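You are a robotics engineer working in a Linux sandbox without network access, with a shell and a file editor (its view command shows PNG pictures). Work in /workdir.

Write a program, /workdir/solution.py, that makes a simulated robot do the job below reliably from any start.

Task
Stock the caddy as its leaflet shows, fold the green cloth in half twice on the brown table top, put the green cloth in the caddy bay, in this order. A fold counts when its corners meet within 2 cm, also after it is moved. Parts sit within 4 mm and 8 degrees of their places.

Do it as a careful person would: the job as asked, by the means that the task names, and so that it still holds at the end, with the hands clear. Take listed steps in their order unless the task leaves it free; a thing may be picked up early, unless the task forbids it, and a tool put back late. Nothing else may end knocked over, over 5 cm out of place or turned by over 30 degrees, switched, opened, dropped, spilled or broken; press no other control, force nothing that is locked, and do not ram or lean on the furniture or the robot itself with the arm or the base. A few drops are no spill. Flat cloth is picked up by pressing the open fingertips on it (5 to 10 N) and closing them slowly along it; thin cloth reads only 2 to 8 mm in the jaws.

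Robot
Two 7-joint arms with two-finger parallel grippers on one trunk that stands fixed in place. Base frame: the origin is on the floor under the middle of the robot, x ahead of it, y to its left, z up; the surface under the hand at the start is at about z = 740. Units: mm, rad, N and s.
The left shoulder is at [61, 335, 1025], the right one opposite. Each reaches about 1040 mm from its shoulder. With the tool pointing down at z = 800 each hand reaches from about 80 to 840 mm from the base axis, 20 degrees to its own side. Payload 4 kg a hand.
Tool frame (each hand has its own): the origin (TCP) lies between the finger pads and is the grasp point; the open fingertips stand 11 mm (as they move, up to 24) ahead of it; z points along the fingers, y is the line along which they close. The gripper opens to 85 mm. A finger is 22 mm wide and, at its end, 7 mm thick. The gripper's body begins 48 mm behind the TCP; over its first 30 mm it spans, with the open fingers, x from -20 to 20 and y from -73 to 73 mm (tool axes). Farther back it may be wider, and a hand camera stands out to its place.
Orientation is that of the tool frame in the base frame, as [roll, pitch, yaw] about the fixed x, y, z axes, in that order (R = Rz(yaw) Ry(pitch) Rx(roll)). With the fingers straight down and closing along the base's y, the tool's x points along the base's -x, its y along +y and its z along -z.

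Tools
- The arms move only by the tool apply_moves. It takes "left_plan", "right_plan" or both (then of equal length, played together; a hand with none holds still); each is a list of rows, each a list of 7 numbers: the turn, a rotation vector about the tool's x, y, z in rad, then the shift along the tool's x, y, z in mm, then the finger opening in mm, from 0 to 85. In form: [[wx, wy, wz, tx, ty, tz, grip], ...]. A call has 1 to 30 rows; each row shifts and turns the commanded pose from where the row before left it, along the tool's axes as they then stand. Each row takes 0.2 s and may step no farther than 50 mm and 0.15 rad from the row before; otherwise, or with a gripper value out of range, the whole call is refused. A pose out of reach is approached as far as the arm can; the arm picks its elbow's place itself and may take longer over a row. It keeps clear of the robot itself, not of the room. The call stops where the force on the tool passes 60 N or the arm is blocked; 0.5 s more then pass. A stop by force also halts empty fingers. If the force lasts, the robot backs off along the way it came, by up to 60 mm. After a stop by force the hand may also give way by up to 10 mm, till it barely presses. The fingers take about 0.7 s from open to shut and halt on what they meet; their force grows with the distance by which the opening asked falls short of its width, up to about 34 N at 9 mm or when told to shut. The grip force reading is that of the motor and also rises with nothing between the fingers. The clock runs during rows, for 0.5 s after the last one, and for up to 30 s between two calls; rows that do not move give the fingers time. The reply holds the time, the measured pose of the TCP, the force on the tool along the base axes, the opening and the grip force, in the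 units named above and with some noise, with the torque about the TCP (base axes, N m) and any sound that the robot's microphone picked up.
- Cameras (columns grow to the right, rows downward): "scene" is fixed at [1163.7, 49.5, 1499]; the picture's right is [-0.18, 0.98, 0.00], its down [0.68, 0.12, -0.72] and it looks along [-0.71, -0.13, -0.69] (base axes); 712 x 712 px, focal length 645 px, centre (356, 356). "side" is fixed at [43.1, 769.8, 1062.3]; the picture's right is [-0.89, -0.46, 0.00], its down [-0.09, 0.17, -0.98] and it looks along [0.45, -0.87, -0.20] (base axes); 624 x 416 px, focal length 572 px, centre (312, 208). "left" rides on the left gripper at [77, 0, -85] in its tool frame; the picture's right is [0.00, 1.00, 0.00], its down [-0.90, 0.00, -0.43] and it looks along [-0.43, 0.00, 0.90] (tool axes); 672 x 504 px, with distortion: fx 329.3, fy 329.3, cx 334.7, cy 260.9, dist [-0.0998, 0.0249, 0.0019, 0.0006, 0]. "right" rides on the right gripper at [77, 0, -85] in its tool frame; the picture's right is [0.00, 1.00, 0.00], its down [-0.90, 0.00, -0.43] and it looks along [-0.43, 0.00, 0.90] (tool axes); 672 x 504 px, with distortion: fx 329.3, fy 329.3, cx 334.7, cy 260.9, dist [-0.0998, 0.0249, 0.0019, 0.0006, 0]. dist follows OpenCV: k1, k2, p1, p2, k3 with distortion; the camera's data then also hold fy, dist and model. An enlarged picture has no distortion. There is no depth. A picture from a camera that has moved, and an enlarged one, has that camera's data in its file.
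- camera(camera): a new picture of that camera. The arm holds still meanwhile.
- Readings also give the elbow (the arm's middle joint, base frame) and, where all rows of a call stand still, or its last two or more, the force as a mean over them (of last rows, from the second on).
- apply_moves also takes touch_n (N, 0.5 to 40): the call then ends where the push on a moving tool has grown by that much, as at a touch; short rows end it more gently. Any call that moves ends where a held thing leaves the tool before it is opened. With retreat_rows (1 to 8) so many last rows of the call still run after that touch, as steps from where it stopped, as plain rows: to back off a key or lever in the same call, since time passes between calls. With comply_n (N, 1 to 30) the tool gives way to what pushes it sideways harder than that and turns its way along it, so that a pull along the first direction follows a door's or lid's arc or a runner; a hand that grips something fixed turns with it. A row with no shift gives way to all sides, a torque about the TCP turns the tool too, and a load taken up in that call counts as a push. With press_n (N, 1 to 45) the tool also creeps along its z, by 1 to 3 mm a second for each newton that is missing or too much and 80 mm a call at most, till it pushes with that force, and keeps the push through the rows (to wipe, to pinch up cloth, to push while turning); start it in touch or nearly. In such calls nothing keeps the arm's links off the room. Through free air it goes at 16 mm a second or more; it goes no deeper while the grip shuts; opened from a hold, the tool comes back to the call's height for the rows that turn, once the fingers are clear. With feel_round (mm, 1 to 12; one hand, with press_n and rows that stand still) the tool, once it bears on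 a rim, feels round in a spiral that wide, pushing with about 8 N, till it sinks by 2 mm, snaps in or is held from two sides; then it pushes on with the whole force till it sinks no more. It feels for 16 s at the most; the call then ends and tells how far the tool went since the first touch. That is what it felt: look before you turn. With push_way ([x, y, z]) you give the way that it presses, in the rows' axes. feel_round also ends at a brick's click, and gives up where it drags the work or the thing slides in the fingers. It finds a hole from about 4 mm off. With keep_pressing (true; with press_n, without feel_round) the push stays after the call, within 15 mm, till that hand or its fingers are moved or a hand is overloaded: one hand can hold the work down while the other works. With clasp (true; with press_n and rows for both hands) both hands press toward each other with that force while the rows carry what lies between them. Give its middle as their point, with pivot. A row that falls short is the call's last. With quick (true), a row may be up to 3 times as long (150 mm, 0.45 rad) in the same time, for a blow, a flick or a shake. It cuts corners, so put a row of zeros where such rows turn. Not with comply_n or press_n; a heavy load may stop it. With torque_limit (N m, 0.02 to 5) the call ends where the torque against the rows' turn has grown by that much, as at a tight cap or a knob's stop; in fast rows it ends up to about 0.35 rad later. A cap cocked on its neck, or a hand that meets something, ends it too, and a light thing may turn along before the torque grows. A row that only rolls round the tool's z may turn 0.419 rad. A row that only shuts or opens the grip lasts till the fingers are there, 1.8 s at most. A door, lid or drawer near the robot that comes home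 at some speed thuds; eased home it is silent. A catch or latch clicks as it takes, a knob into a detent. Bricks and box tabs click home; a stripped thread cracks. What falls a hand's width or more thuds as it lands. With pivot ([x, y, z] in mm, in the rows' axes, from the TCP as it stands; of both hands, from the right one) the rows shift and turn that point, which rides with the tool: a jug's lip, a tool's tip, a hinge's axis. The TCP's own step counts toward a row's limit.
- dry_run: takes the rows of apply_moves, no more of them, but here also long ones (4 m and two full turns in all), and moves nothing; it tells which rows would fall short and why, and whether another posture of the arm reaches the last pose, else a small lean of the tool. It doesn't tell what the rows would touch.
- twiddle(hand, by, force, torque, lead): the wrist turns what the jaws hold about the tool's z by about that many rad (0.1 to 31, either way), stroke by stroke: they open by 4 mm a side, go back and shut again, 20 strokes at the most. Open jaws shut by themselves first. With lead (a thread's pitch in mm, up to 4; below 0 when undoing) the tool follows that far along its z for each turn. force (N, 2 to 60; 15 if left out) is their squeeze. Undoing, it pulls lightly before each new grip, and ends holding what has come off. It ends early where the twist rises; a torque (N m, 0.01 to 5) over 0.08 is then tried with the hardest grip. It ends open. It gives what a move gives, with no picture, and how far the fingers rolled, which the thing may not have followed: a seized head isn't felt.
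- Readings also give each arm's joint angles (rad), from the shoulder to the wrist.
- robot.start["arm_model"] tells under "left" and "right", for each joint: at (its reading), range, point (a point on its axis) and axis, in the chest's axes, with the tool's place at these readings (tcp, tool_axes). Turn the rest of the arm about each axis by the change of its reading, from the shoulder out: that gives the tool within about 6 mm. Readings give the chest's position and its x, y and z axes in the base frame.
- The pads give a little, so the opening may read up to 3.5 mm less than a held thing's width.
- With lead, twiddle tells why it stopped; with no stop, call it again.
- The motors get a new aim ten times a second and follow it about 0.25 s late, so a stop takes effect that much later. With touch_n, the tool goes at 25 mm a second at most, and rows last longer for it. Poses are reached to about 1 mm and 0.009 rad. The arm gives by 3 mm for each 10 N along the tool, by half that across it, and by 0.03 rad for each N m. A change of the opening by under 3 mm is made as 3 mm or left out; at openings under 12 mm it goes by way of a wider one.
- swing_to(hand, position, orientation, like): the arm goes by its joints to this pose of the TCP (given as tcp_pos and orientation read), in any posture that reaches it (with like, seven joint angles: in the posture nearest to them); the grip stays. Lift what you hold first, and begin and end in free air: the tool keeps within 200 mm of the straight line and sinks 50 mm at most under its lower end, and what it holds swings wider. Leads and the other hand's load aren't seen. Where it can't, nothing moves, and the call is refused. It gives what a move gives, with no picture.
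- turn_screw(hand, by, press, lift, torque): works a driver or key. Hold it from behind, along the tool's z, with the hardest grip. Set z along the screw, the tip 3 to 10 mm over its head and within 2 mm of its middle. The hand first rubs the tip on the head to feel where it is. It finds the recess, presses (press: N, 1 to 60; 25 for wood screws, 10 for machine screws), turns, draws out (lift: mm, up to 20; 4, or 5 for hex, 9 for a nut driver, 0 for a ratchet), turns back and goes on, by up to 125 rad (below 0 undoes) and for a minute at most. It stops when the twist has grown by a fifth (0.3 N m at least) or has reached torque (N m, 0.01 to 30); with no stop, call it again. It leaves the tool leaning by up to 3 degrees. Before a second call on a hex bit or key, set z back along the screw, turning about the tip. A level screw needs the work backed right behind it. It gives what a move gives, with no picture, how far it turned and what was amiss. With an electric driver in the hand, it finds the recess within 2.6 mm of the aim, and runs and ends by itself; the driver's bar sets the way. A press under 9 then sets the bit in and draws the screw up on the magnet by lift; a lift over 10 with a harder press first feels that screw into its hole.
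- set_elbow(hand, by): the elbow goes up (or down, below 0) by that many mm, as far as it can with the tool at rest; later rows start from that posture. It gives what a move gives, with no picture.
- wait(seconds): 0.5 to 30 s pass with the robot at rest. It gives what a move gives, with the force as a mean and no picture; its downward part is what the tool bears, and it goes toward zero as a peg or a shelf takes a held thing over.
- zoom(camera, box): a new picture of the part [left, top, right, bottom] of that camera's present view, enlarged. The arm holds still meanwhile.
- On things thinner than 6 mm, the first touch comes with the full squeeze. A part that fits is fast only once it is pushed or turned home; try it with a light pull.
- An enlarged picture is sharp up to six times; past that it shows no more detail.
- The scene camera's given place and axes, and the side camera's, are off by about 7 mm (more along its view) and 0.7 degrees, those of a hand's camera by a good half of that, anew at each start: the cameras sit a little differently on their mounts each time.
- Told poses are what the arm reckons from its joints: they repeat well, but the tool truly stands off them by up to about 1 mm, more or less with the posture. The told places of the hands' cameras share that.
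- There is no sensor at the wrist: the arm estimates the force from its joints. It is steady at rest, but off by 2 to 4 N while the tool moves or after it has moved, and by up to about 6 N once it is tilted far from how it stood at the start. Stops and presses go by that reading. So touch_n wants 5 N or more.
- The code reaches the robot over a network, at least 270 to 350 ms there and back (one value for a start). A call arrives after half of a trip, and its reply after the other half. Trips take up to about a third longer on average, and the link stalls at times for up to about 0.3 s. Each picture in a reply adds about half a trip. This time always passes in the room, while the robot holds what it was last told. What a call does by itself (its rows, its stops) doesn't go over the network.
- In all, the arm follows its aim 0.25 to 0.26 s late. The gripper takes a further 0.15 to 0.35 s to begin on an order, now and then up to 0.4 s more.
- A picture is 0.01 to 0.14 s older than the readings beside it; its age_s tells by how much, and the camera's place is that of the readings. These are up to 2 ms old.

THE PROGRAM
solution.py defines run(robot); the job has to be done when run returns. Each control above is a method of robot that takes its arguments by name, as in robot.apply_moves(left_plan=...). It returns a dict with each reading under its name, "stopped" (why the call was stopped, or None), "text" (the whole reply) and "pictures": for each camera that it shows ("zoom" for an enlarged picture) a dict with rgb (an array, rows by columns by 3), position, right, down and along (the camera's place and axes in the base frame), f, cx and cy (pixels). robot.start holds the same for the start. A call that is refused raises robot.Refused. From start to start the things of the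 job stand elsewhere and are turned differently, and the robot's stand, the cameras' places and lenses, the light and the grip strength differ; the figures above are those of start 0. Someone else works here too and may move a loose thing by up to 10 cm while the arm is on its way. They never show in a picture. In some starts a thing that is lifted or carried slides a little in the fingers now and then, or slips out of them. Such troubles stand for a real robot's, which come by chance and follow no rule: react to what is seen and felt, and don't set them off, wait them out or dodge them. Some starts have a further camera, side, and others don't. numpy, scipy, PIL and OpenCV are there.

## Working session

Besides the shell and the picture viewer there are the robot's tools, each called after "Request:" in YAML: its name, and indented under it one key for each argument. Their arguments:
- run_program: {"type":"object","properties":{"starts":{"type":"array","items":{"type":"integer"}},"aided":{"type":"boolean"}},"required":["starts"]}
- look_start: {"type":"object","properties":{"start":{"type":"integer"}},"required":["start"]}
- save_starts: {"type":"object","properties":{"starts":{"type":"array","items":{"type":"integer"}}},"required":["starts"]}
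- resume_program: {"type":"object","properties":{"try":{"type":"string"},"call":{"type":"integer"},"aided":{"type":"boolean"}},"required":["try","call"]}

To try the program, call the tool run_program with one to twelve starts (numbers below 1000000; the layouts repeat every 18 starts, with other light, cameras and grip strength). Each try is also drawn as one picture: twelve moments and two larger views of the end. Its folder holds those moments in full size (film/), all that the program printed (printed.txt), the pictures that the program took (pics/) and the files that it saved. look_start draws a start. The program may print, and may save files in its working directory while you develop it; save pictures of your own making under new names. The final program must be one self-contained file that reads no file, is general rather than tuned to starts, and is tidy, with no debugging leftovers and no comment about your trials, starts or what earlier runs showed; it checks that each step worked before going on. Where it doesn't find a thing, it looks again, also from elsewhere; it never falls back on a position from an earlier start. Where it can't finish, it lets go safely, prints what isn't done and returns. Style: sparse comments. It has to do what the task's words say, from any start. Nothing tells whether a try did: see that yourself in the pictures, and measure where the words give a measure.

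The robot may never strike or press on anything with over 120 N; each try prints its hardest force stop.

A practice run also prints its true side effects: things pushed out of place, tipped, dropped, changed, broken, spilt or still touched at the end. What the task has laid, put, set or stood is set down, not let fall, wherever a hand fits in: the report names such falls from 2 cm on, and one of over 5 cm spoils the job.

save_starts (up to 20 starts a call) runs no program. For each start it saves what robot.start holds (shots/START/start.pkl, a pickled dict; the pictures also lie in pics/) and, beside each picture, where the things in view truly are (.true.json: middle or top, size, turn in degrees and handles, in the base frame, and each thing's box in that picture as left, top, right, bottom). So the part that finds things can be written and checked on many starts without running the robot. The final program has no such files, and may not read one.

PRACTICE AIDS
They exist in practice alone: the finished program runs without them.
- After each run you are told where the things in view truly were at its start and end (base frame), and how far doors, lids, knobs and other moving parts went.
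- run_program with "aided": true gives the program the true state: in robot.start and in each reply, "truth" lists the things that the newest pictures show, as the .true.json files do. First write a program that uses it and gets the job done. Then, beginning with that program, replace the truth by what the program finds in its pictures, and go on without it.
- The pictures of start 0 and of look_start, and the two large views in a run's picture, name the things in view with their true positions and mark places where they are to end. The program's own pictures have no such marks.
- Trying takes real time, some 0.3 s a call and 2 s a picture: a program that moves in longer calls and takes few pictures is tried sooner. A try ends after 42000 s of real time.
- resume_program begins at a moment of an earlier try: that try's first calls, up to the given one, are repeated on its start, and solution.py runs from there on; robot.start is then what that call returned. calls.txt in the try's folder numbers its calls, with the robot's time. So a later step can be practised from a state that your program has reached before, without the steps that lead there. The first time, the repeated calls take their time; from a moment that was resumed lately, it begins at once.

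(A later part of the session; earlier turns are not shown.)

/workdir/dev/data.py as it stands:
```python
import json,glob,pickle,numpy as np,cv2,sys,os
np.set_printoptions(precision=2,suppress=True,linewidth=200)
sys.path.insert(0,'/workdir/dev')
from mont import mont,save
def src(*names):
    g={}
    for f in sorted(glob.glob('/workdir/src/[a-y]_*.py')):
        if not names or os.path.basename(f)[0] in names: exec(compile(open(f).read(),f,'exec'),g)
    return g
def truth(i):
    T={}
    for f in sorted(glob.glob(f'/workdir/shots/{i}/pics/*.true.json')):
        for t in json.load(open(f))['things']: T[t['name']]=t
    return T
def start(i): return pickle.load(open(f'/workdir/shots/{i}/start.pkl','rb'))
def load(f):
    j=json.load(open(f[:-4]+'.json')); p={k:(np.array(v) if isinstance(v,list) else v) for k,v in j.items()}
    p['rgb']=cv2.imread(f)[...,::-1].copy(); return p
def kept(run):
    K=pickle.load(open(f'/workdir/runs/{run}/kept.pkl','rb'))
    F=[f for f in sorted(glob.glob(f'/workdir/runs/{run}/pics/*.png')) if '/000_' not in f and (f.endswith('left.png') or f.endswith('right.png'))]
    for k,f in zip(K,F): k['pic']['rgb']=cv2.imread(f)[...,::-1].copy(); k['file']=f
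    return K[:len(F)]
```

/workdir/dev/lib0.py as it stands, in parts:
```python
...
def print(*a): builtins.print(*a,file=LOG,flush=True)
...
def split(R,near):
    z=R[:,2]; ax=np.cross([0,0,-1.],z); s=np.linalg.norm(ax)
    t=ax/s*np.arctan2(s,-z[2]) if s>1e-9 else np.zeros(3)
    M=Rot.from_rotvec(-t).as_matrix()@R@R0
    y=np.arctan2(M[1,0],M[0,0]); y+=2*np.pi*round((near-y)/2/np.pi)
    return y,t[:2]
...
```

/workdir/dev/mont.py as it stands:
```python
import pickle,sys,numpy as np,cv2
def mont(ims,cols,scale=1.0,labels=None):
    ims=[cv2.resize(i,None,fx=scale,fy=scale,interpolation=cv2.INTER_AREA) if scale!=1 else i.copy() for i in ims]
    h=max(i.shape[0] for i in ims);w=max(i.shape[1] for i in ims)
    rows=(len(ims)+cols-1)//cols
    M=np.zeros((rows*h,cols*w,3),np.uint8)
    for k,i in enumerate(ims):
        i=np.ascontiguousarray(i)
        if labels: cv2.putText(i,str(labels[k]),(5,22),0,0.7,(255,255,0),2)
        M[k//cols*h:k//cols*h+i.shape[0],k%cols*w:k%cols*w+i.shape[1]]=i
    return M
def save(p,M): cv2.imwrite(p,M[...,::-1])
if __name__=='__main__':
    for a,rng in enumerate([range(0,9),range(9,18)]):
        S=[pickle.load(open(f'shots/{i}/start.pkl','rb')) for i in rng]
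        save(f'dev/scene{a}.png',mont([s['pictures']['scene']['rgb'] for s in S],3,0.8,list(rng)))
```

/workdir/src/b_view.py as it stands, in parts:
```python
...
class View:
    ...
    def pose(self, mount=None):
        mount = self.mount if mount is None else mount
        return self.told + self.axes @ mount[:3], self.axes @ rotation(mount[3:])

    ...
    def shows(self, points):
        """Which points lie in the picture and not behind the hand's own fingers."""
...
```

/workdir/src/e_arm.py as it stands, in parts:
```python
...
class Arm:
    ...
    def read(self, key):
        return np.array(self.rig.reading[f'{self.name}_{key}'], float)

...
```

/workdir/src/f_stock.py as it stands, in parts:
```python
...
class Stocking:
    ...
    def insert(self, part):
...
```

View /workdir/dev/a.png

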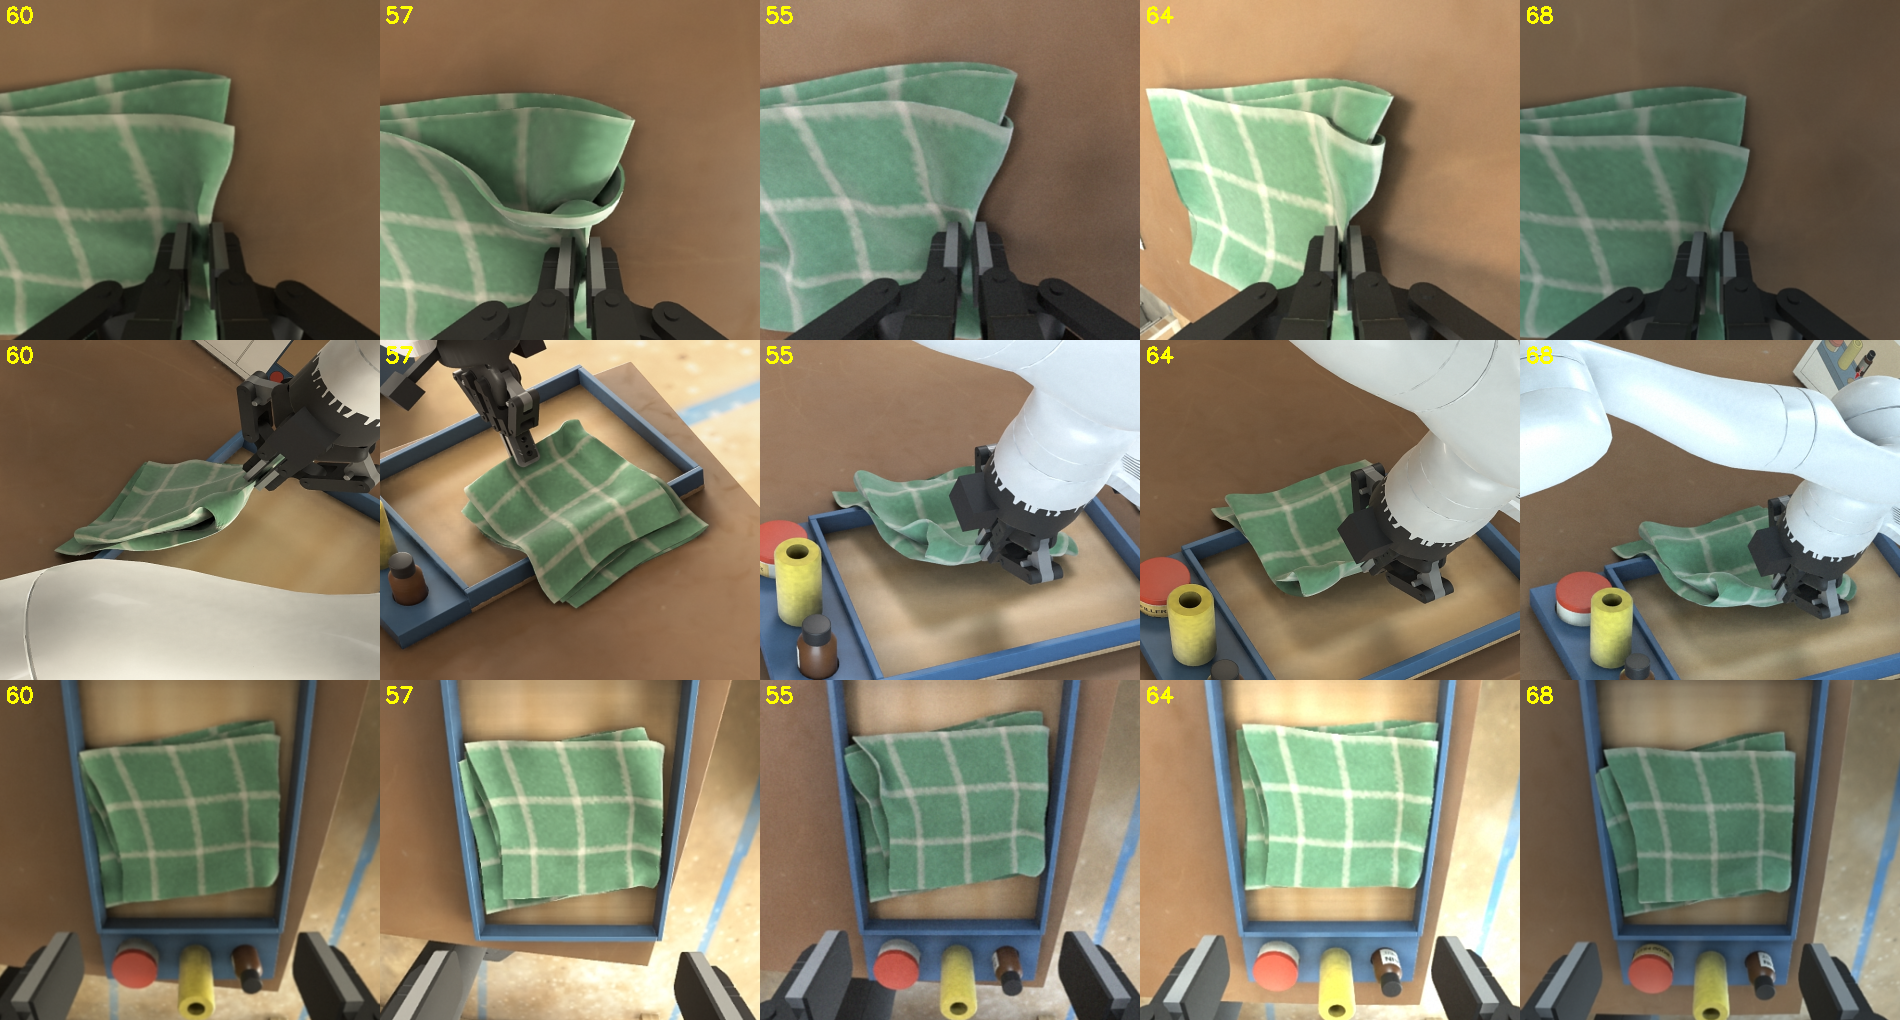

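```bash
cd /workdir && python3 - <<'E'
import glob,re,ast,numpy as np
np.set_printoptions(precision=0,suppress=True,linewidth=200)
for r in sorted(glob.glob('runs/014*')):
    L=open(r+'/log.txt').read().splitlines()
    get=lambda t:np.array(ast.literal_eval(re.match(r'\w+ (\[\[.*\]\])',[l for l in L if l.startswith(t+' [[')][0])[1]))
    a,b=get('fold1'),get('pinched'); p=[l for l in L if l.startswith('pinch left')][1]
    P=np.array(p.split('[')[1].split(']')[0].split(),float)
    print(r[-2:],(b-a)[:2].ravel(),'tcp-c0',P-a[0],p.split('F')[1], [l for l in L if l.startswith('strip')][0][:60])
E
for s in 54 56 62; do echo == $s; grep -v "^  caddy\|spot.*stain\|^ *File\|^    " runs/014_start$s/log.txt | awk '/toppled|ERR/{f=1} f' | sed -n '1,/stocked/p' | cut -c1-150 | head -24; done
```

```text
54 [-8 21 12 -9 12 14] tcp-c0 [-59.  49.  25.]  [-1.1 -3.2  8.5] w 6.8 14.0 strip 55716 [-151.6   15.     0.6    3.     0.5    0.6 -153.
55 [-12  42  22  -6  34  20] tcp-c0 [-64.  45.  25.]  [ 0.2 -2.3  9.1] w 3.5 24.4 strip 54972 [-150.2   10.5    1.3    2.    -1.2    0.5 -156.
56 [-6 20  7 -5 13 10] tcp-c0 [-56.  53.  24.]  [-0.5 -3.1  9.6] w 6.1 19.8 strip 56089 [-149.6   26.2    1.6    3.2    0.9    0.3 -152.
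57 [ -8  22   8 -10  13  13] tcp-c0 [-68.  42.  25.]  [ 0.3 -4.5 10.6] w 7.1 14.6 strip 55940 [-154.2   -2.3   -1.8    4.1   -0.     0.5 -153.
58 [-10  15   3 -10   7   6] tcp-c0 [-59.  49.  26.]  [-1.6 -3.7  9.6] w 8.8 26.3 strip 55839 [-150.6   18.1    1.5    1.2    1.7   -2.3 -151.
59 [-3 20  7 -9 10  6] tcp-c0 [-58.  53.  25.]  [-0.7 -1.2 10. ] w 8.0 31.0 strip 56262 [-151.3   24.9    0.     2.9   -0.2   -0.3 -153.
60 [-12  16   7 -12   6   8] tcp-c0 [-68.  40.  24.]  [ 0.5 -1.  10.1] w 5.6 26.6 strip 56162 [-154.8   -0.9   -1.6    1.2    2.    -1.1 -152.
62 [-4 24 10 -5 16 16] tcp-c0 [-60.  51.  24.]  [ 0.4 -3.3  9.3] w 6.6 17.0 strip 56088 [-152.4   19.     0.     4.5    1.     0.6 -152.
64 [-1 29  5 -5 17 11] tcp-c0 [-59.  48.  25.]  [-1.1 -4.2  9.8] w 5.7 28.0 strip 56134 [-150.4   13.3    2.1    2.7    2.9   -0.3 -151.
65 [ -9  21  16 -10  14  24] tcp-c0 [-62.  50.  25.]  [ 1.3 -3.6  9.9] w 7.6 33.6 strip 56056 [-152.4   13.8   -0.6    2.6    2.9   -0.6 -151.
68 [-10  22   6   2  35  30] tcp-c0 [-56.  52.  25.]  [-1.3 -3.6  9.7] w 3.9 7.4 strip 56399 [-149.1   15.3    4.1    4.2    1.9   -0.1 -151.
70 [ 1 26  8 -3 18 10] tcp-c0 [-58.  54.  25.]  [-0.4 -3.7  9.5] w 8.4 13.1 strip 56241 [-152.    26.5   -0.6    4.6   -1.     2.5 -154.
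== 54
ERR Mishap('the filler tub is not where it was') Traceback (most recent call last):
<run_path>.Mishap: the filler tub is not where it was

   measure 0.90 0.95 roller pic 4 err [-1.7  2.1  0. ] tilt 0 t 35.5
   measure 0.58 0.94 roller pic 5 err [-1.5  1.9  0. ] tilt 0 t 37.1
grip roller sleeve 34.3 25.7 tilt 0.0 yaw 4.71
   measure 0.42 0.74 roller pic 6 err [-0.9  1.6  0. ] tilt 0 t 43.5
  in hand [ 0.4 -0.  -0.3] [-0.2 -0.  -0. ] 1.0 34.3
   held roller pic 7 err [-0.6  1.4 -0.3] tilt 0 t 48.0
  down False [-0.4 -0.2 -0.1] [-1.6 -1.3  1.3]
   sits 0.98 [ 0.6  0.1 -0.1] roller pic 8 err [-0.2  1.  -0.1] tilt 0 t 55.9
   measure 0.97 0.89 stain  pic 9 err [-1.5  0.6  0. ] tilt 0 t 58.9
   measure 1.00 0.92 stain  pic 10 err [-1.6  0.6  0. ] tilt 0 t 60.6
grip stain bottle 28.9 25.8 tilt 0.0 yaw 3.93
   measure 1.03 0.55 stain  pic 11 err [-1.5  0.6  0. ] tilt 0 t 67.1
  in hand [-0.7 -0.   4.3] [-0.1 -0.2  0. ] 0.94 28.9
   held stain  pic 12 err [-0.7  0.7 -0.8] tilt 1 t 71.2
STOP stopped in row 8 (right hand): the held thing left the tool; the commanded pose is now the measured one
MISHAP a move was stopped: stopped in row 8 (right hand): the held thing left the tool; the commanded pose is now the measured one
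   spot None filler pic 17 err None tilt 0 t 90.6
   measure 0.98 0.90 stain  pic 18 err [-0.5  1.7  0. ] tilt 0 t 95.1
   measure 1.00 0.90 stain  pic 19 err [-0.4  1.5  0. ] tilt 0 t 96.6
grip stain bottle 28.9 25.8 tilt 0.0 yaw 3.14
   measure 0.97 0.63 stain  pic 20 err [-0.6  0.9  0. ] tilt 0 t 103.1
== 56
toppled roller sleeve {'name': 'roller sleeve', 'centre': [524.0, -295.0, 763.0], 'size': [35.0, 33.0, 76.0], 'yaw': -152.0, 'tilt': 90, 'foot_top_z':
   spot [ 0.5 -0.9  0. ] roller pic 13 err [-19.1  33.7  38. ] tilt 90 t 90.5
   measure 1.00 0.00 roller pic 14 err [-18.6  33.4  38. ] tilt 90 t 94.3
MISHAP the roller sleeve is not where it was
   spot [ 0.5 -0.9  0. ] roller pic 18 err [-18.9  33.1  38. ] tilt 90 t 109.3
   measure 0.97 0.00 roller pic 19 err [-17.7  33.5  38. ] tilt 90 t 117.2
MISHAP the roller sleeve is not where it was
   spot [ 0.5 -0.9  0. ] roller pic 23 err [-18.9  33.3  38. ] tilt 90 t 132.1
   measure 0.93 0.00 roller pic 24 err [-17.4  34.1  38. ] tilt 90 t 139.9
MISHAP the roller sleeve is not where it was
   spot [ 0.5 -0.9  0. ] roller pic 28 err [-18.7  33.1  38. ] tilt 90 t 155.0
   measure 0.90 0.00 roller pic 29 err [-18.1  34.   38. ] tilt 90 t 162.9
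MISHAP the roller sleeve is not where it was
   spot [ 0.5 -0.9  0. ] roller pic 33 err [-19.1  33.1  38. ] tilt 90 t 177.8
   measure 0.93 0.00 roller pic 34 err [-17.3  33.6  38. ] tilt 90 t 185.8
MISHAP the roller sleeve is not where it was
   spot [ 0.5 -0.9  0. ] roller pic 38 err [-18.7  33.3  38. ] tilt 90 t 200.7
   measure 1.00 0.00 roller pic 39 err [-18.   33.7  38. ] tilt 90 t 208.5
MISHAP the roller sleeve is not where it was
   spot [ 0.5 -0.9  0. ] roller pic 43 err [-18.7  33.3  38. ] tilt 90 t 223.4
   measure 0.76 0.00 roller pic 44 err [-18.3  33.   38. ] tilt 90 t 231.3
MISHAP the roller sleeve is not where it was
   spot [ 0.5 -0.9  0. ] roller pic 48 err [-18.7  33.2  38. ] tilt 90 t 246.3
   measure 0.97 0.00 roller pic 49 err [-17.6  33.8  38. ] tilt 90 t 254.2
== 62
toppled roller sleeve {'name': 'roller sleeve', 'centre': [560.0, -182.0, 757.0], 'size': [35.0, 33.0, 76.0], 'yaw': -63.0, 'tilt': 90, 'foot_top_z': 
   spot [0.9 0.5 0. ] roller pic 13 err [-35.3 -19.2  38. ] tilt 90 t 78.8
   measure 0.82 0.89 roller pic 14 err [-35.8 -17.1  38. ] tilt 90 t 84.0
   measure 0.87 0.88 roller pic 15 err [-34.4 -17.1  38. ] tilt 90 t 85.7
grip roller sleeve 35.1 26.1 tilt 0.0 yaw 3.67
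   measure 0.76 0.72 roller pic 16 err [-33.7 -18.9  38. ] tilt 90 t 91.9
   spot [-0. -1.  0.] roller pic 19 err [-0.6 38.1 38. ] tilt 90 t 115.1
   measure 0.76 0.00 roller pic 20 err [-1.6 38.9 38. ] tilt 90 t 118.6
MISHAP the roller sleeve is not where it was
   spot [-0. -1.  0.] roller pic 24 err [-0.6 39.4 38. ] tilt 90 t 132.4
   measure 0.97 0.00 roller pic 25 err [-1.7 40.2 38. ] tilt 90 t 139.3
MISHAP the roller sleeve is not where it was
   spot [-0. -1.  0.] roller pic 29 err [-1.3 39.5 38. ] tilt 90 t 153.2
   measure 1.00 0.00 roller pic 30 err [-2.3 39.6 38. ] tilt 90 t 160.1
MISHAP the roller sleeve is not where it was
   spot [-0. -1.  0.] roller pic 34 err [-0.8 39.4 38. ] tilt 90 t 173.8
   measure 1.00 0.00 roller pic 35 err [-1.5 39.9 38. ] tilt 90 t 180.8
MISHAP the roller sleeve is not where it was
   spot [-0. -1.  0.] roller pic 39 err [-1.1 39.  38. ] tilt 90 t 194.7
   measure 0.97 0.00 roller pic 40 err [-1.9 39.6 38. ] tilt 90 t 201.7
MISHAP the roller sleeve is not where it was
   spot [-0. -1.  0.] roller pic 44 err [-1.4 39.2 38. ] tilt 90 t 215.4
   measure 0.90 0.00 roller pic 45 err [-1.2 39.8 38. ] tilt 90 t 222.4
MISHAP the roller sleeve is not where it was
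```

```bash
cd /workdir && head -12 runs/014_start54/log.txt | cut -c1-150; for s in 58 60 64 65; do echo == $s; grep -v "^  caddy\|^ *File\|^    " runs/014_start$s/log.txt | awk '/toppled|ERR/{f=1} f' | sed -n '1,/stocked/p' | sed 's/{.*centre/centre/; s/.size.*yaw/ yaw/; s/foot_top.*//' | cut -c1-110 | head -26; done
```

```text
VAR 0 0 ts (22, 40, 0.5, 0, 0)
   spot [0.3 1.  0. ] filler pic 2 err [ -7.9 -28.2  24.5] tilt 0 t 25.5
   spot [0. 0. 1.] roller pic 2 err [1.6 5.4 0. ] tilt 0 t 25.5
   spot [0. 0. 1.] stain  pic 2 err [-2.2  1.2  0. ] tilt 0 t 25.5
   measure 0.57 -0.00 filler pic 3 err [ -7.7 -33.9  24.5] tilt 0 t 32.0
ERR Mishap('the filler tub is not where it was') Traceback (most recent call last):
  File "solution.py", line 1259, in run
    if top and top[0] == i: topple(job, p, np.array(top[1], float), top[2])
                            ~~~~~~^^^^^^^^^^^^^^^^^^^^^^^^^^^^^^^^^^^^^^^^^
  File "solution.py", line 1222, in topple
    arm = job.arm; t0 = job.pick(part); tilt = t0 + (1.05 if part.height < 50 else .7)
                        ~~~~~~~~^^^^^^
== 58
toppled stain bottle centre': [567.0, -367.0, 761.0],  yaw': 89.0, 'tilt': 90, '
   spot [-1.  0.  0.] stain  pic 21 err [34.7 -0.7 32.5] tilt 90 t 137.8
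   measure 0.78 0.47 stain  pic 22 err [34.6 -0.4 32.5] tilt 90 t 142.3
   measure 0.65 0.42 stain  pic 23 err [33.8 -0.  32.5] tilt 90 t 144.3
grip stain bottle 28.9 25.6 tilt 0.0 yaw 3.14
   measure 0.64 0.27 stain  pic 24 err [33.8 -0.2 33.5] tilt 90 t 151.0
   spot [-0. -1.  0.] stain  pic 27 err [ 1.8 32.6 32.5] tilt 90 t 174.8
   measure 0.97 0.80 stain  pic 28 err [ 2.  32.3 32.5] tilt 90 t 181.9
   measure 1.00 0.85 stain  pic 29 err [ 2.1 32.3 32.5] tilt 90 t 183.7
grip stain bottle 28.9 25.1 tilt 0.95 yaw -1.57
   measure 0.97 0.65 stain  pic 30 err [ 0.3 32.3 33.5] tilt 90 t 190.1
STOP stopped in row 7 (right hand): the force on the tool changed by as much as was asked; the commanded pose 
   spot [0. 0. 1.] stain  pic 33 err [ 2.  -0.4  0. ] tilt 0 t 213.7
   measure 0.97 0.79 stain  pic 34 err [ 1.1 -0.9  0. ] tilt 0 t 218.4
   measure 1.00 0.83 stain  pic 35 err [ 0.8 -1.2  0. ] tilt 0 t 220.1
grip stain bottle 28.9 26.2 tilt 0.0 yaw 3.14
   measure 0.97 0.87 stain  pic 36 err [ 0.2 -0.5  0. ] tilt 0 t 227.2
  in hand [ 1.2  0.  -1.1] [-0.  -0.1  0. ] 1.0 28.9
   held stain  pic 37 err [ 1.7 -1.5  0.5] tilt 0 t 231.9
  down False [ 1.1 -0.2  0.3] [-0.4 -0.2 -0.1]
   sits 0.97 [ 0.8 -1.3 -2.8] stain  pic 38 err [ 0.7 -2.3 -2.8] tilt 0 t 238.6
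stocked t 238.6 wall 1030
== 60
toppled filler tub centre': [539.0, -174.0, 761.0],  yaw': 56.0, 'tilt': 0, '
   spot [0. 0. 1.] filler pic 8 err [-0.5 -0.9  0. ] tilt 0 t 59.6
   spot [0. 0. 1.] roller pic 8 err [ 3.4 -4.2  0. ] tilt 0 t 59.6
   spot [0. 0. 1.] stain  pic 8 err [ 0.5 -1.7  0. ] tilt 0 t 59.6
   measure 1.00 0.97 filler pic 9 err [-1.1 -0.8  0. ] tilt 0 t 66.0
   measure 1.00 0.97 filler pic 10 err [-1.  -0.3  0. ] tilt 0 t 67.8
grip filler tub 48.8 37.1 tilt 0.0 yaw 4.45
   measure 0.90 0.88 filler pic 11 err [-1.1 -0.2  0. ] tilt 0 t 73.9
  in hand [-0.2 -0.   0.2] [ 0.2 -0.1 -0. ] 1.0 48.8
   held filler pic 12 err [ 0.6 -0.4 -0.4] tilt 0 t 79.5
  down False [-0.4 -0.2  0.6] [ 1.6  0.9 -2.7]
   sits 0.98 [-0.1 -0.3  0. ] filler pic 13 err [0.3 0.4 0. ] tilt 0 t 85.7
   measure 0.58 0.91 roller pic 14 err [-0.9 -1.   0. ] tilt 0 t 92.7
   measure 0.55 0.92 roller pic 15 err [-1.  -1.2  0. ] tilt 0 t 94.4
grip roller sleeve 34.4 36.3 tilt 0.0 yaw 5.76
   measure 0.32 0.52 roller pic 16 err [-1.  -0.1  0. ] tilt 0 t 100.9
STOP stopped in row 14 (right hand): the held thing left the tool; the commanded pose is now the measured one
MISHAP a move was stopped: stopped in row 14 (right hand): the held thing left the tool; the commanded pose is
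   spot [ 0.1 -1.   0. ] roller pic 20 err [-4.7 35.4 38. ] tilt 90 t 119.1
   spot [0. 0. 1.] stain  pic 20 err [-1.1 -1.7  0. ] tilt 0 t 119.1
   measure 0.92 0.83 roller pic 21 err [-4.4 38.2 38. ] tilt 90 t 126.3
   measure 1.00 0.00 roller pic 22 err [-5.6 38.1 38. ] tilt 90 t 128.1
MISHAP the roller sleeve is not where it was
   spot [ 0.1 -1.   0. ] roller pic 26 err [-4.5 36.  38. ] tilt 90 t 142.7
   spot [0. 0. 1.] stain  pic 26 err [ 0.5 -1.   0. ] tilt 0 t 142.7
   measure 1.00 0.81 roller pic 27 err [-5.  38.2 38. ] tilt 90 t 149.8
== 64
toppled stain bottle centre': [589.0, -142.0, 755.0],  yaw': -178.0, 'tilt': 90, '
   spot [-0.4  0.9  0. ] stain  pic 18 err [ 22.4 -26.4  32.5] tilt 90 t 106.1
   measure 0.47 0.54 stain  pic 19 err [  8.9 -31.3  32.5] tilt 90 t 112.1
   measure 0.53 0.48 stain  pic 20 err [  2.6 -32.2  32.5] tilt 90 t 113.8
grip stain bottle 28.8 41.1 tilt 0.0 yaw 1.96
   measure 0.16 -0.37 stain  pic 21 err [ -1.8 -29.5  33.5] tilt 90 t 119.7
STOP stopped in row 7 (right hand): the force on the tool changed by as much as was asked; the commanded pose 
   spot [-0. -1.  0.] stain  pic 24 err [ 0.6 34.4 33.5] tilt 90 t 143.8
   measure 0.98 0.84 stain  pic 25 err [ 0.6 34.3 33.5] tilt 90 t 150.7
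   measure 0.98 0.87 stain  pic 26 err [ 0.5 34.1 33.5] tilt 90 t 152.4
grip stain bottle 28.5 42.5 tilt 0.95 yaw -1.57
   measure 1.07 0.75 stain  pic 27 err [ 1.  34.2 33.5] tilt 90 t 158.4
STOP stopped in row 7 (right hand): the force on the tool changed by as much as was asked; the commanded pose 
   spot [0. 0. 1.] stain  pic 30 err [0.5 0.7 0. ] tilt 0 t 180.8
   measure 1.00 0.87 stain  pic 31 err [0.2 1.1 0. ] tilt 0 t 185.2
   measure 1.00 0.88 stain  pic 32 err [0.5 0.8 0. ] tilt 0 t 186.7
grip stain bottle 28.5 41.9 tilt 0.0 yaw 3.14
   measure 1.00 0.84 stain  pic 33 err [-0.2  0.3  0. ] tilt 0 t 193.5
  in hand [ 7.1  0.  12.2] [-2.  -5.2 -0.3] 1.0 28.5
   held stain  pic 34 err [ 2.3  5.4 -0.8] tilt 1 t 197.2
  in hand [-2.5  0.  -1. ] [-0.1  3.1 -0.1] 0.95 28.5
   held stain  pic 35 err [ 1.1 -0.4  0.4] tilt 6 t 200.1
  down False [0.2 0.3 1.4] [ 2.2 -0.7  2.9]
   sits 1.00 [ 0.4 -3.  -4.2] stain  pic 36 err [ 1.1 -1.6 -4.2] tilt 0 t 206.3
stocked t 206.3 wall 905
== 65
toppled stain bottle centre': [604.0, -384.0, 761.0],  yaw': 178.0, 'tilt': 90, '
   spot [-0. -1.  0.] stain  pic 18 err [-1.6 35.2 32.5] tilt 90 t 106.7
   measure 0.86 0.00 stain  pic 19 err [-24.2  24.7  32.5] tilt 90 t 113.6
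MISHAP the stain bottle is not where it was
   spot [-0. -1.  0.] stain  pic 23 err [-1.7 35.4 32.5] tilt 90 t 127.8
   measure 0.86 0.00 stain  pic 24 err [-21.   26.4  32.5] tilt 90 t 134.7
MISHAP the stain bottle is not where it was
   spot [-0. -1.  0.] stain  pic 28 err [-1.5 35.1 32.5] tilt 90 t 148.8
   measure 0.83 0.00 stain  pic 29 err [-13.2  29.9  32.5] tilt 90 t 155.8
MISHAP the stain bottle is not where it was
   spot [-0. -1.  0.] stain  pic 33 err [-1.1 35.4 32.5] tilt 90 t 169.9
   measure 0.90 0.00 stain  pic 34 err [-24.1  25.2  32.5] tilt 90 t 176.9
MISHAP the stain bottle is not where it was
   spot [-0. -1.  0.] stain  pic 38 err [-1.5 34.  32.5] tilt 90 t 191.1
   measure 0.90 0.00 stain  pic 39 err [-11.4  30.8  32.5] tilt 90 t 198.1
MISHAP the stain bottle is not where it was
   spot [-0. -1.  0.] stain  pic 43 err [-1.4 35.1 32.5] tilt 90 t 212.3
   measure 0.83 0.00 stain  pic 44 err [-13.2  30.1  32.5] tilt 90 t 219.3
MISHAP the stain bottle is not where it was
   spot [-0. -1.  0.] stain  pic 48 err [-1.2 35.4 32.5] tilt 90 t 233.5
   measure 0.83 0.00 stain  pic 49 err [ 1.7 33.  32.5] tilt 90 t 240.5
MISHAP the stain bottle is not where it was
   spot [-0. -1.  0.] stain  pic 53 err [-1.5 35.4 32.5] tilt 90 t 254.6
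   measure 0.90 0.00 stain  pic 54 err [-16.3  27.8  32.5] tilt 90 t 261.6
MISHAP the stain bottle is not where it was
   spot [-0. -1.  0.] stain  pic 58 err [-1.6 35.1 32.5] tilt 90 t 275.7
```

```bash
cd /workdir && python3 - <<'E'
import sys; sys.path.insert(0,'dev')
from data import *
g=src('a','b')
I=[];Lb=[]
for s,ii in ((56,(14,)),(62,(20,)),(65,(19,17)),(64,(19,21)),(54,(1,2))):
    K=kept(f'014_start{s}')
    for i in ii:
        k=K[i]; v=g['View'](k['pic'],k['mount'],k['width']); im=k['pic']['rgb'].copy()
        eye,ax=v.pose()
        for x in range(4,672,12):
            for y in range(4,504,12):
                if not v.shows(eye+ax@v.ray([x,y])*200): cv2.circle(im,(x,y),1,(255,0,255),-1)
        I.append(im); Lb.append(f'{s}:{i}')
save('dev/a.png',mont(I,4,.72,Lb))
E
```

```text
(no output)
```

View /workdir/dev/a.png

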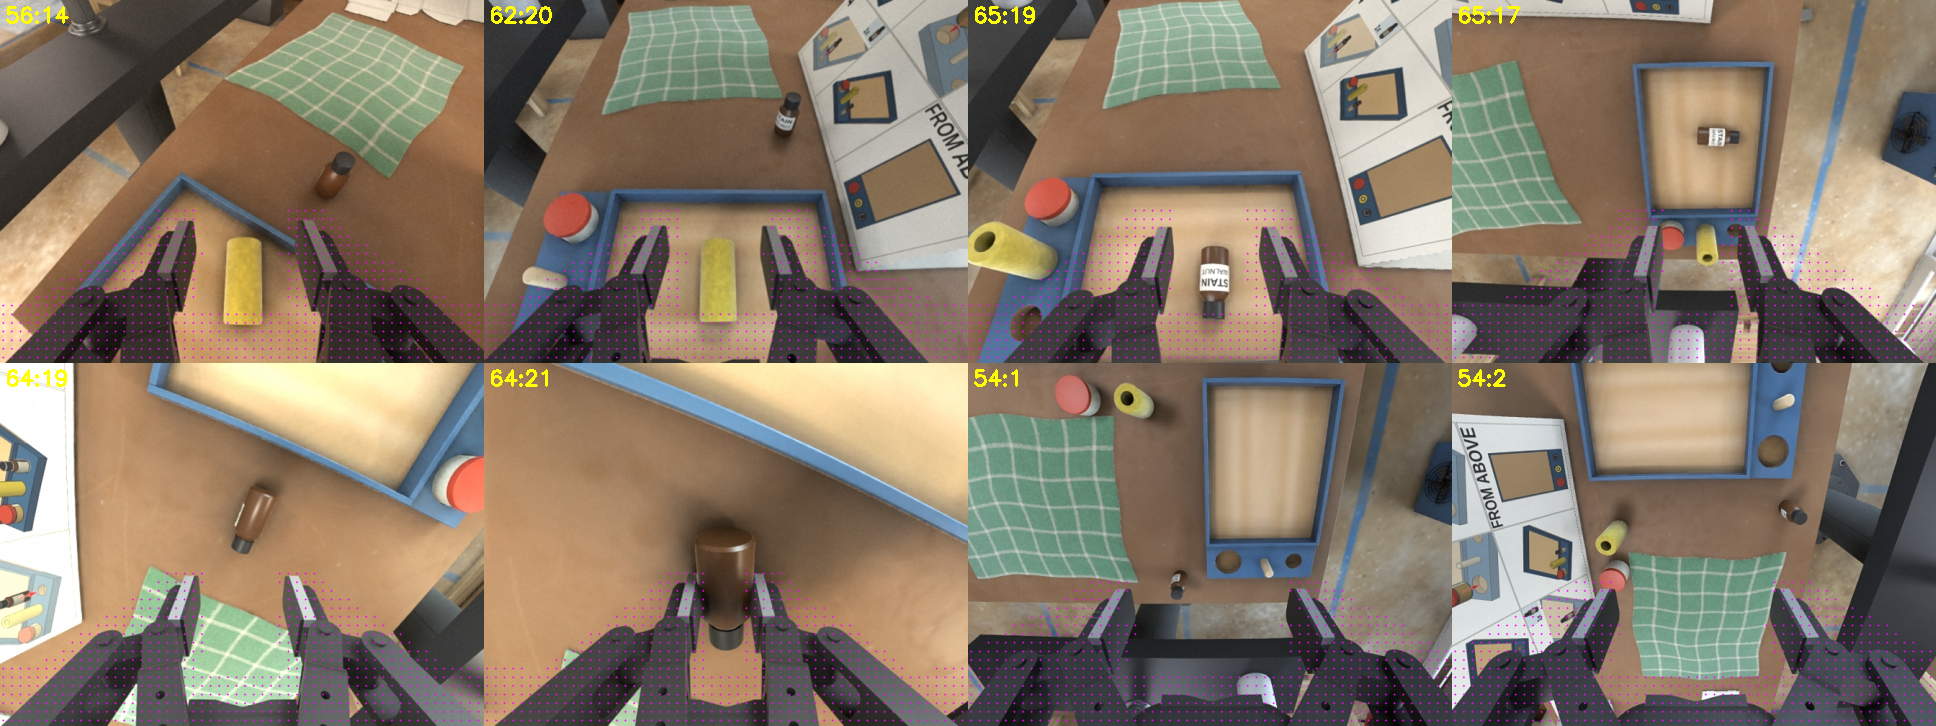

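```bash
cd /workdir; ls; ls src dev runs | head -150; wc -l src/*; cat dev/build.sh; cat src/a_head.py src/b_view.py
```

```text
__pycache__
dev
pics
runs
shots
solution.py
src
start0
dev:
a.png
b.png
build.sh
data.py
e1.py
e2.py
e3.py
e4.py
e5.py
e6.py
e7.py
geo.py
kin.py
left.png
lg.py
lib0.py
libx.py
mont.py
pm.py
pm2.py
right.png
scene0.png
scene1.png
shim.py
t1.py
t10.py
t11.py
t12.py
t13.py
t14.py
t15.py
t16.py
t17.py
t18.py
t19.py
t2.py
t20.py
t3.py
t4.py
t5.py
t6.py
t7.py
t8.py
t9.py
tab.py
x1.py
x2.py
x3.py

runs:
002_start16
003_start6
004_start10
004_start12
004_start6
005_start6
006_start10
006_start12
006_start6
007_start0
007_start10
007_start12
007_start6
007_start7
007_start8
008_start0
008_start10
008_start12
008_start6
008_start7
008_start8
009_start0
009_start10
009_start11
009_start12
009_start13
009_start16
009_start17
009_start2
009_start3
009_start4
009_start6
009_start8
010_start0
010_start10
010_start11
010_start12
010_start13
010_start17
010_start2
010_start3
010_start4
010_start6
010_start8
010_start9
012_start18
012_start19
012_start20
012_start21
012_start22
012_start24
012_start26
012_start27
012_start29
012_start30
012_start32
012_start34
013_start37
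013_start38
013_start39
013_start40
013_start41
013_start43
013_start45
013_start48
013_start49
013_start50
013_start51
013_start53
014_start54
014_start55
014_start56
014_start57
014_start58
014_start59
014_start60
014_start62
014_start64
014_start65
014_start68
014_start70

src:
a_head.py
b_view.py
c_caddy.py
d_parts.py
d_sheet.py
e_arm.py
f_stock.py
g_fold.py
   59 src/a_head.py
  127 src/b_view.py
  102 src/c_caddy.py
  125 src/d_parts.py
  109 src/d_sheet.py
  186 src/e_arm.py
  323 src/f_stock.py
  158 src/g_fold.py
 1189 total
#!/bin/bash
# build.sh exp.py : dev build
cd /workdir; cat src/[a-y]_*.py dev/shim.py "$@" > solution.py; python3 -m pyflakes solution.py 2>/dev/null | head; python3 -c "compile(open('solution.py').read(),'s','exec')"
"""Stocks the caddy, folds the green cloth twice and lays it in the caddy's bay."""
from itertools import product

import cv2
import numpy as np
from scipy.optimize import least_squares
from scipy.spatial.transform import Rotation

X, Y, Z = np.eye(3)
TABLE = 740.0
HANDS = ('left', 'right')


class Failed(Exception):
    """The job cannot go on."""


class Mishap(Failed):
    """A step went wrong, and may be tried again."""


def at(p, z):
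    return np.array([p[0], p[1], z], float)


def unit(v):
    return v / np.linalg.norm(v)


def dist(p, q):
    return float(np.hypot(p[0] - q[0], p[1] - q[1]))


def heading(angle):
    return np.array([np.cos(angle), np.sin(angle), 0.0])


def angle_of(v):
    return float(np.arctan2(v[1], v[0]))


def wrap(angle, period=2 * np.pi):
    return (angle + period / 2) % period - period / 2


def rotation(vector):
    return cv2.Rodrigues(np.array(vector, float))[0]


def ring(n):
    a = np.arange(n) * 2 * np.pi / n
    return np.c_[np.cos(a), np.sin(a), 0 * a]


def tip_reach(grip):
    """How far the fingertips stand ahead of the TCP at this opening."""
    return float(np.interp(grip, [0, 15, 30, 40, 50, 55, 71, 85], [24, 23.9, 23.3, 22.1, 20.6, 19.8, 15.8, 11]))


# ---------------------------------------------------------------- pictures

# Colours, told by log(red / green), log(blue / green) and the log of the brightness against the picture's median.
TONES = {
    'red': lambda a, b, light: (a + b > 0.24) & (a > 0.4),
    'yellow': lambda a, b, light: (2 * a + b < -0.08) & (a > -0.08) & (b < -0.22),
    'grey': lambda a, b, light: (b - a > -0.3) & (b - a < 0.2) & (b > -0.2) & (a > -0.13) & (light < 0.05),
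    'blue': lambda a, b, light: (b - a > 0.27) & (b > 0.08),
    'green': lambda a, b, light: (a < -0.04) & (a + b < -0.17),
}
CONTRASTS = {'red': (1, -1.75, 0.75), 'yellow': (-0.6, 1.5, -1), 'grey': (-1, 0, 1), 'blue': (-1, 0, 1)}
MOUNT_SPREAD = np.array([3, 3, 7, 0.005, 0.005, 0.005])


class View:
    """A picture with its camera. `mount` is the camera's shift and turn from its told place."""

    def __init__(self, picture, mount=None, grip=None):
        self.rgb = picture['rgb'].astype(np.float32)
        self.told = np.array(picture['position'], float)
        self.axes = np.array([picture['right'], picture['down'], picture['along']], float).T
        self.focal = np.array([picture['f'], picture.get('fy', picture['f'])], float)
        self.centre = np.array([picture['cx'], picture['cy']], float)
        self.lens = np.array(picture.get('dist', np.zeros(5)), float)
        self.mount = np.zeros(6) if mount is None else mount
        self.grip = grip
        r, g, b = np.log(cv2.GaussianBlur(self.rgb, (0, 0), 0.8) + 4).transpose(2, 0, 1)
        self.hues, self.shades, self.tones = (r - g, b - g, g - np.median(g)), 40 * np.log(self.rgb + 10), {}

    def pose(self, mount=None):
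        mount = self.mount if mount is None else mount
        return self.told + self.axes @ mount[:3], self.axes @ rotation(mount[3:])

    @property
    def eye(self):
        return self.pose()[0]

    def local(self, points):
        eye, axes = self.pose()
        return (np.asarray(points, float) - eye) @ axes

    def project(self, points):
        d = self.local(points)
        depth = np.maximum(d[..., 2], 1.0)
        x, y = d[..., 0] / depth, d[..., 1] / depth
        k1, k2, p1, p2, k3 = self.lens
        r = np.minimum(x * x + y * y, 3.0)
        x, y = x * k + 2 * p1 * x * y + p2 * (r + 2 * x * x), y * k + p1 * (r + 2 * y * y) + 2 * p2 * x * y
        return np.stack([x, y], -1) * self.focal + self.centre

    def ray(self, pixel):
        """The point one unit ahead of the camera, in its frame, that this pixel shows."""
        matrix = np.array([[self.focal[0], 0, self.centre[0]], [0, self.focal[1], self.centre[1]], [0, 0, 1]])
        return np.append(cv2.undistortPoints(np.array([[pixel]], float), matrix, self.lens), 1.0)

    def sample(self, points, image=None):
        """The picture's values at a two-dimensional array of points."""
        uv = np.clip(self.project(points) - 0.5, -9, 9999).astype(np.float32)
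        return cv2.remap(self.rgb if image is None else image, uv, None, cv2.INTER_LINEAR,
                         borderMode=cv2.BORDER_REPLICATE)

    def shows(self, points):
        """Which points lie in the picture and not behind the hand's own fingers."""
        uv = self.project(points)
        seen = np.all((uv > 2) & (uv < np.array(self.rgb.shape[1::-1]) - 2), -1)
        if self.grip is not None:
            d = self.local(points)
            inward = np.maximum(0.902 * d[..., 1] + 0.431 * d[..., 2], 1e-6)
            for gap in (64, 90):
                y = np.abs(d[..., 0]) * gap / inward
                z = (0.902 * d[..., 2] - 0.431 * d[..., 1]) * gap / inward - 85
                outer = self.grip / 2 + np.interp(z, [-45, -10, 10], [48, 30, 19])
                seen &= ~((z < tip_reach(self.grip) + 4) & (y > self.grip / 2 - 5) & (y < outer) | (z < -38))
        return seen

    def hull(self, points):
        return cv2.convexHull(self.project(points).astype(np.float32))

    def hidden(self, points, covers):
        """Which points fall within the picture of one of these convex bodies, each given by points."""
        hulls = [self.hull(cover) for cover in covers]
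        return np.array([any(cv2.pointPolygonTest(hull, tuple(pixel), False) > 0 for hull in hulls)
                         for pixel in self.project(points)])

    def lift(self, local, z, mount=None):
        """Where the rays through points in the camera's frame meet the height z."""
        eye, axes = self.pose(mount)
        rays = local @ axes.T
        return eye + rays * ((z - eye[2]) / rays[..., 2])[..., None]

    def tone(self, name):
        """Mask of the pixels that have the named colour."""
        if name not in self.tones:
            self.tones[name] = TONES[name](*self.hues).astype(np.float32)
        return self.tones[name]

    def contrast(self, name):
        """A grey picture in which the named colour is bright against what surrounds it."""
        return self.rgb @ np.array(CONTRASTS[name], np.float32)

    def edges(self, points, normals, image, reach, least):
        """Finds along each normal where a grey `image` falls, or a colour one changes, most steeply.

        Gives the hits and which of them are sound."""
        def fall(a, b):
            return a - b if image.ndim == 2 else np.linalg.norm(a - b, axis=-1)

        steps = np.linspace(-reach, reach, 41)
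        line = points[:, None] + steps[:, None] * normals[:, None]
        values = cv2.GaussianBlur(self.sample(line, image), (9, 1), 1.6)
        slope = fall(values[:, :-2], values[:, 2:])
        best = np.clip(np.argmax(slope, 1), 1, 37)
        rows = np.arange(len(points))
        before, peak, after = (slope[rows, best + k] for k in (-1, 0, 1))
        nudge = np.clip((after - before) / (2 * np.maximum(2 * peak - before - after, 1e-6)), -1, 1)
        hits = points + ((best + nudge - 19) * reach / 20)[:, None] * normals
        drop = fall(values[rows, np.maximum(best - 7, 0)], values[rows, np.minimum(best + 9, 40)])
        return hits, (drop > least) & (best > 1) & (best < 37) & self.shows(hits)


def grid(low, high, pitch, z):
    """Points of a level grid, indexed [x, y]."""
    x, y = np.meshgrid(np.arange(low[0], high[0], pitch), np.arange(low[1], high[1], pitch), indexing='ij')
    return np.stack([x, y, np.full(x.shape, float(z))], -1)
```

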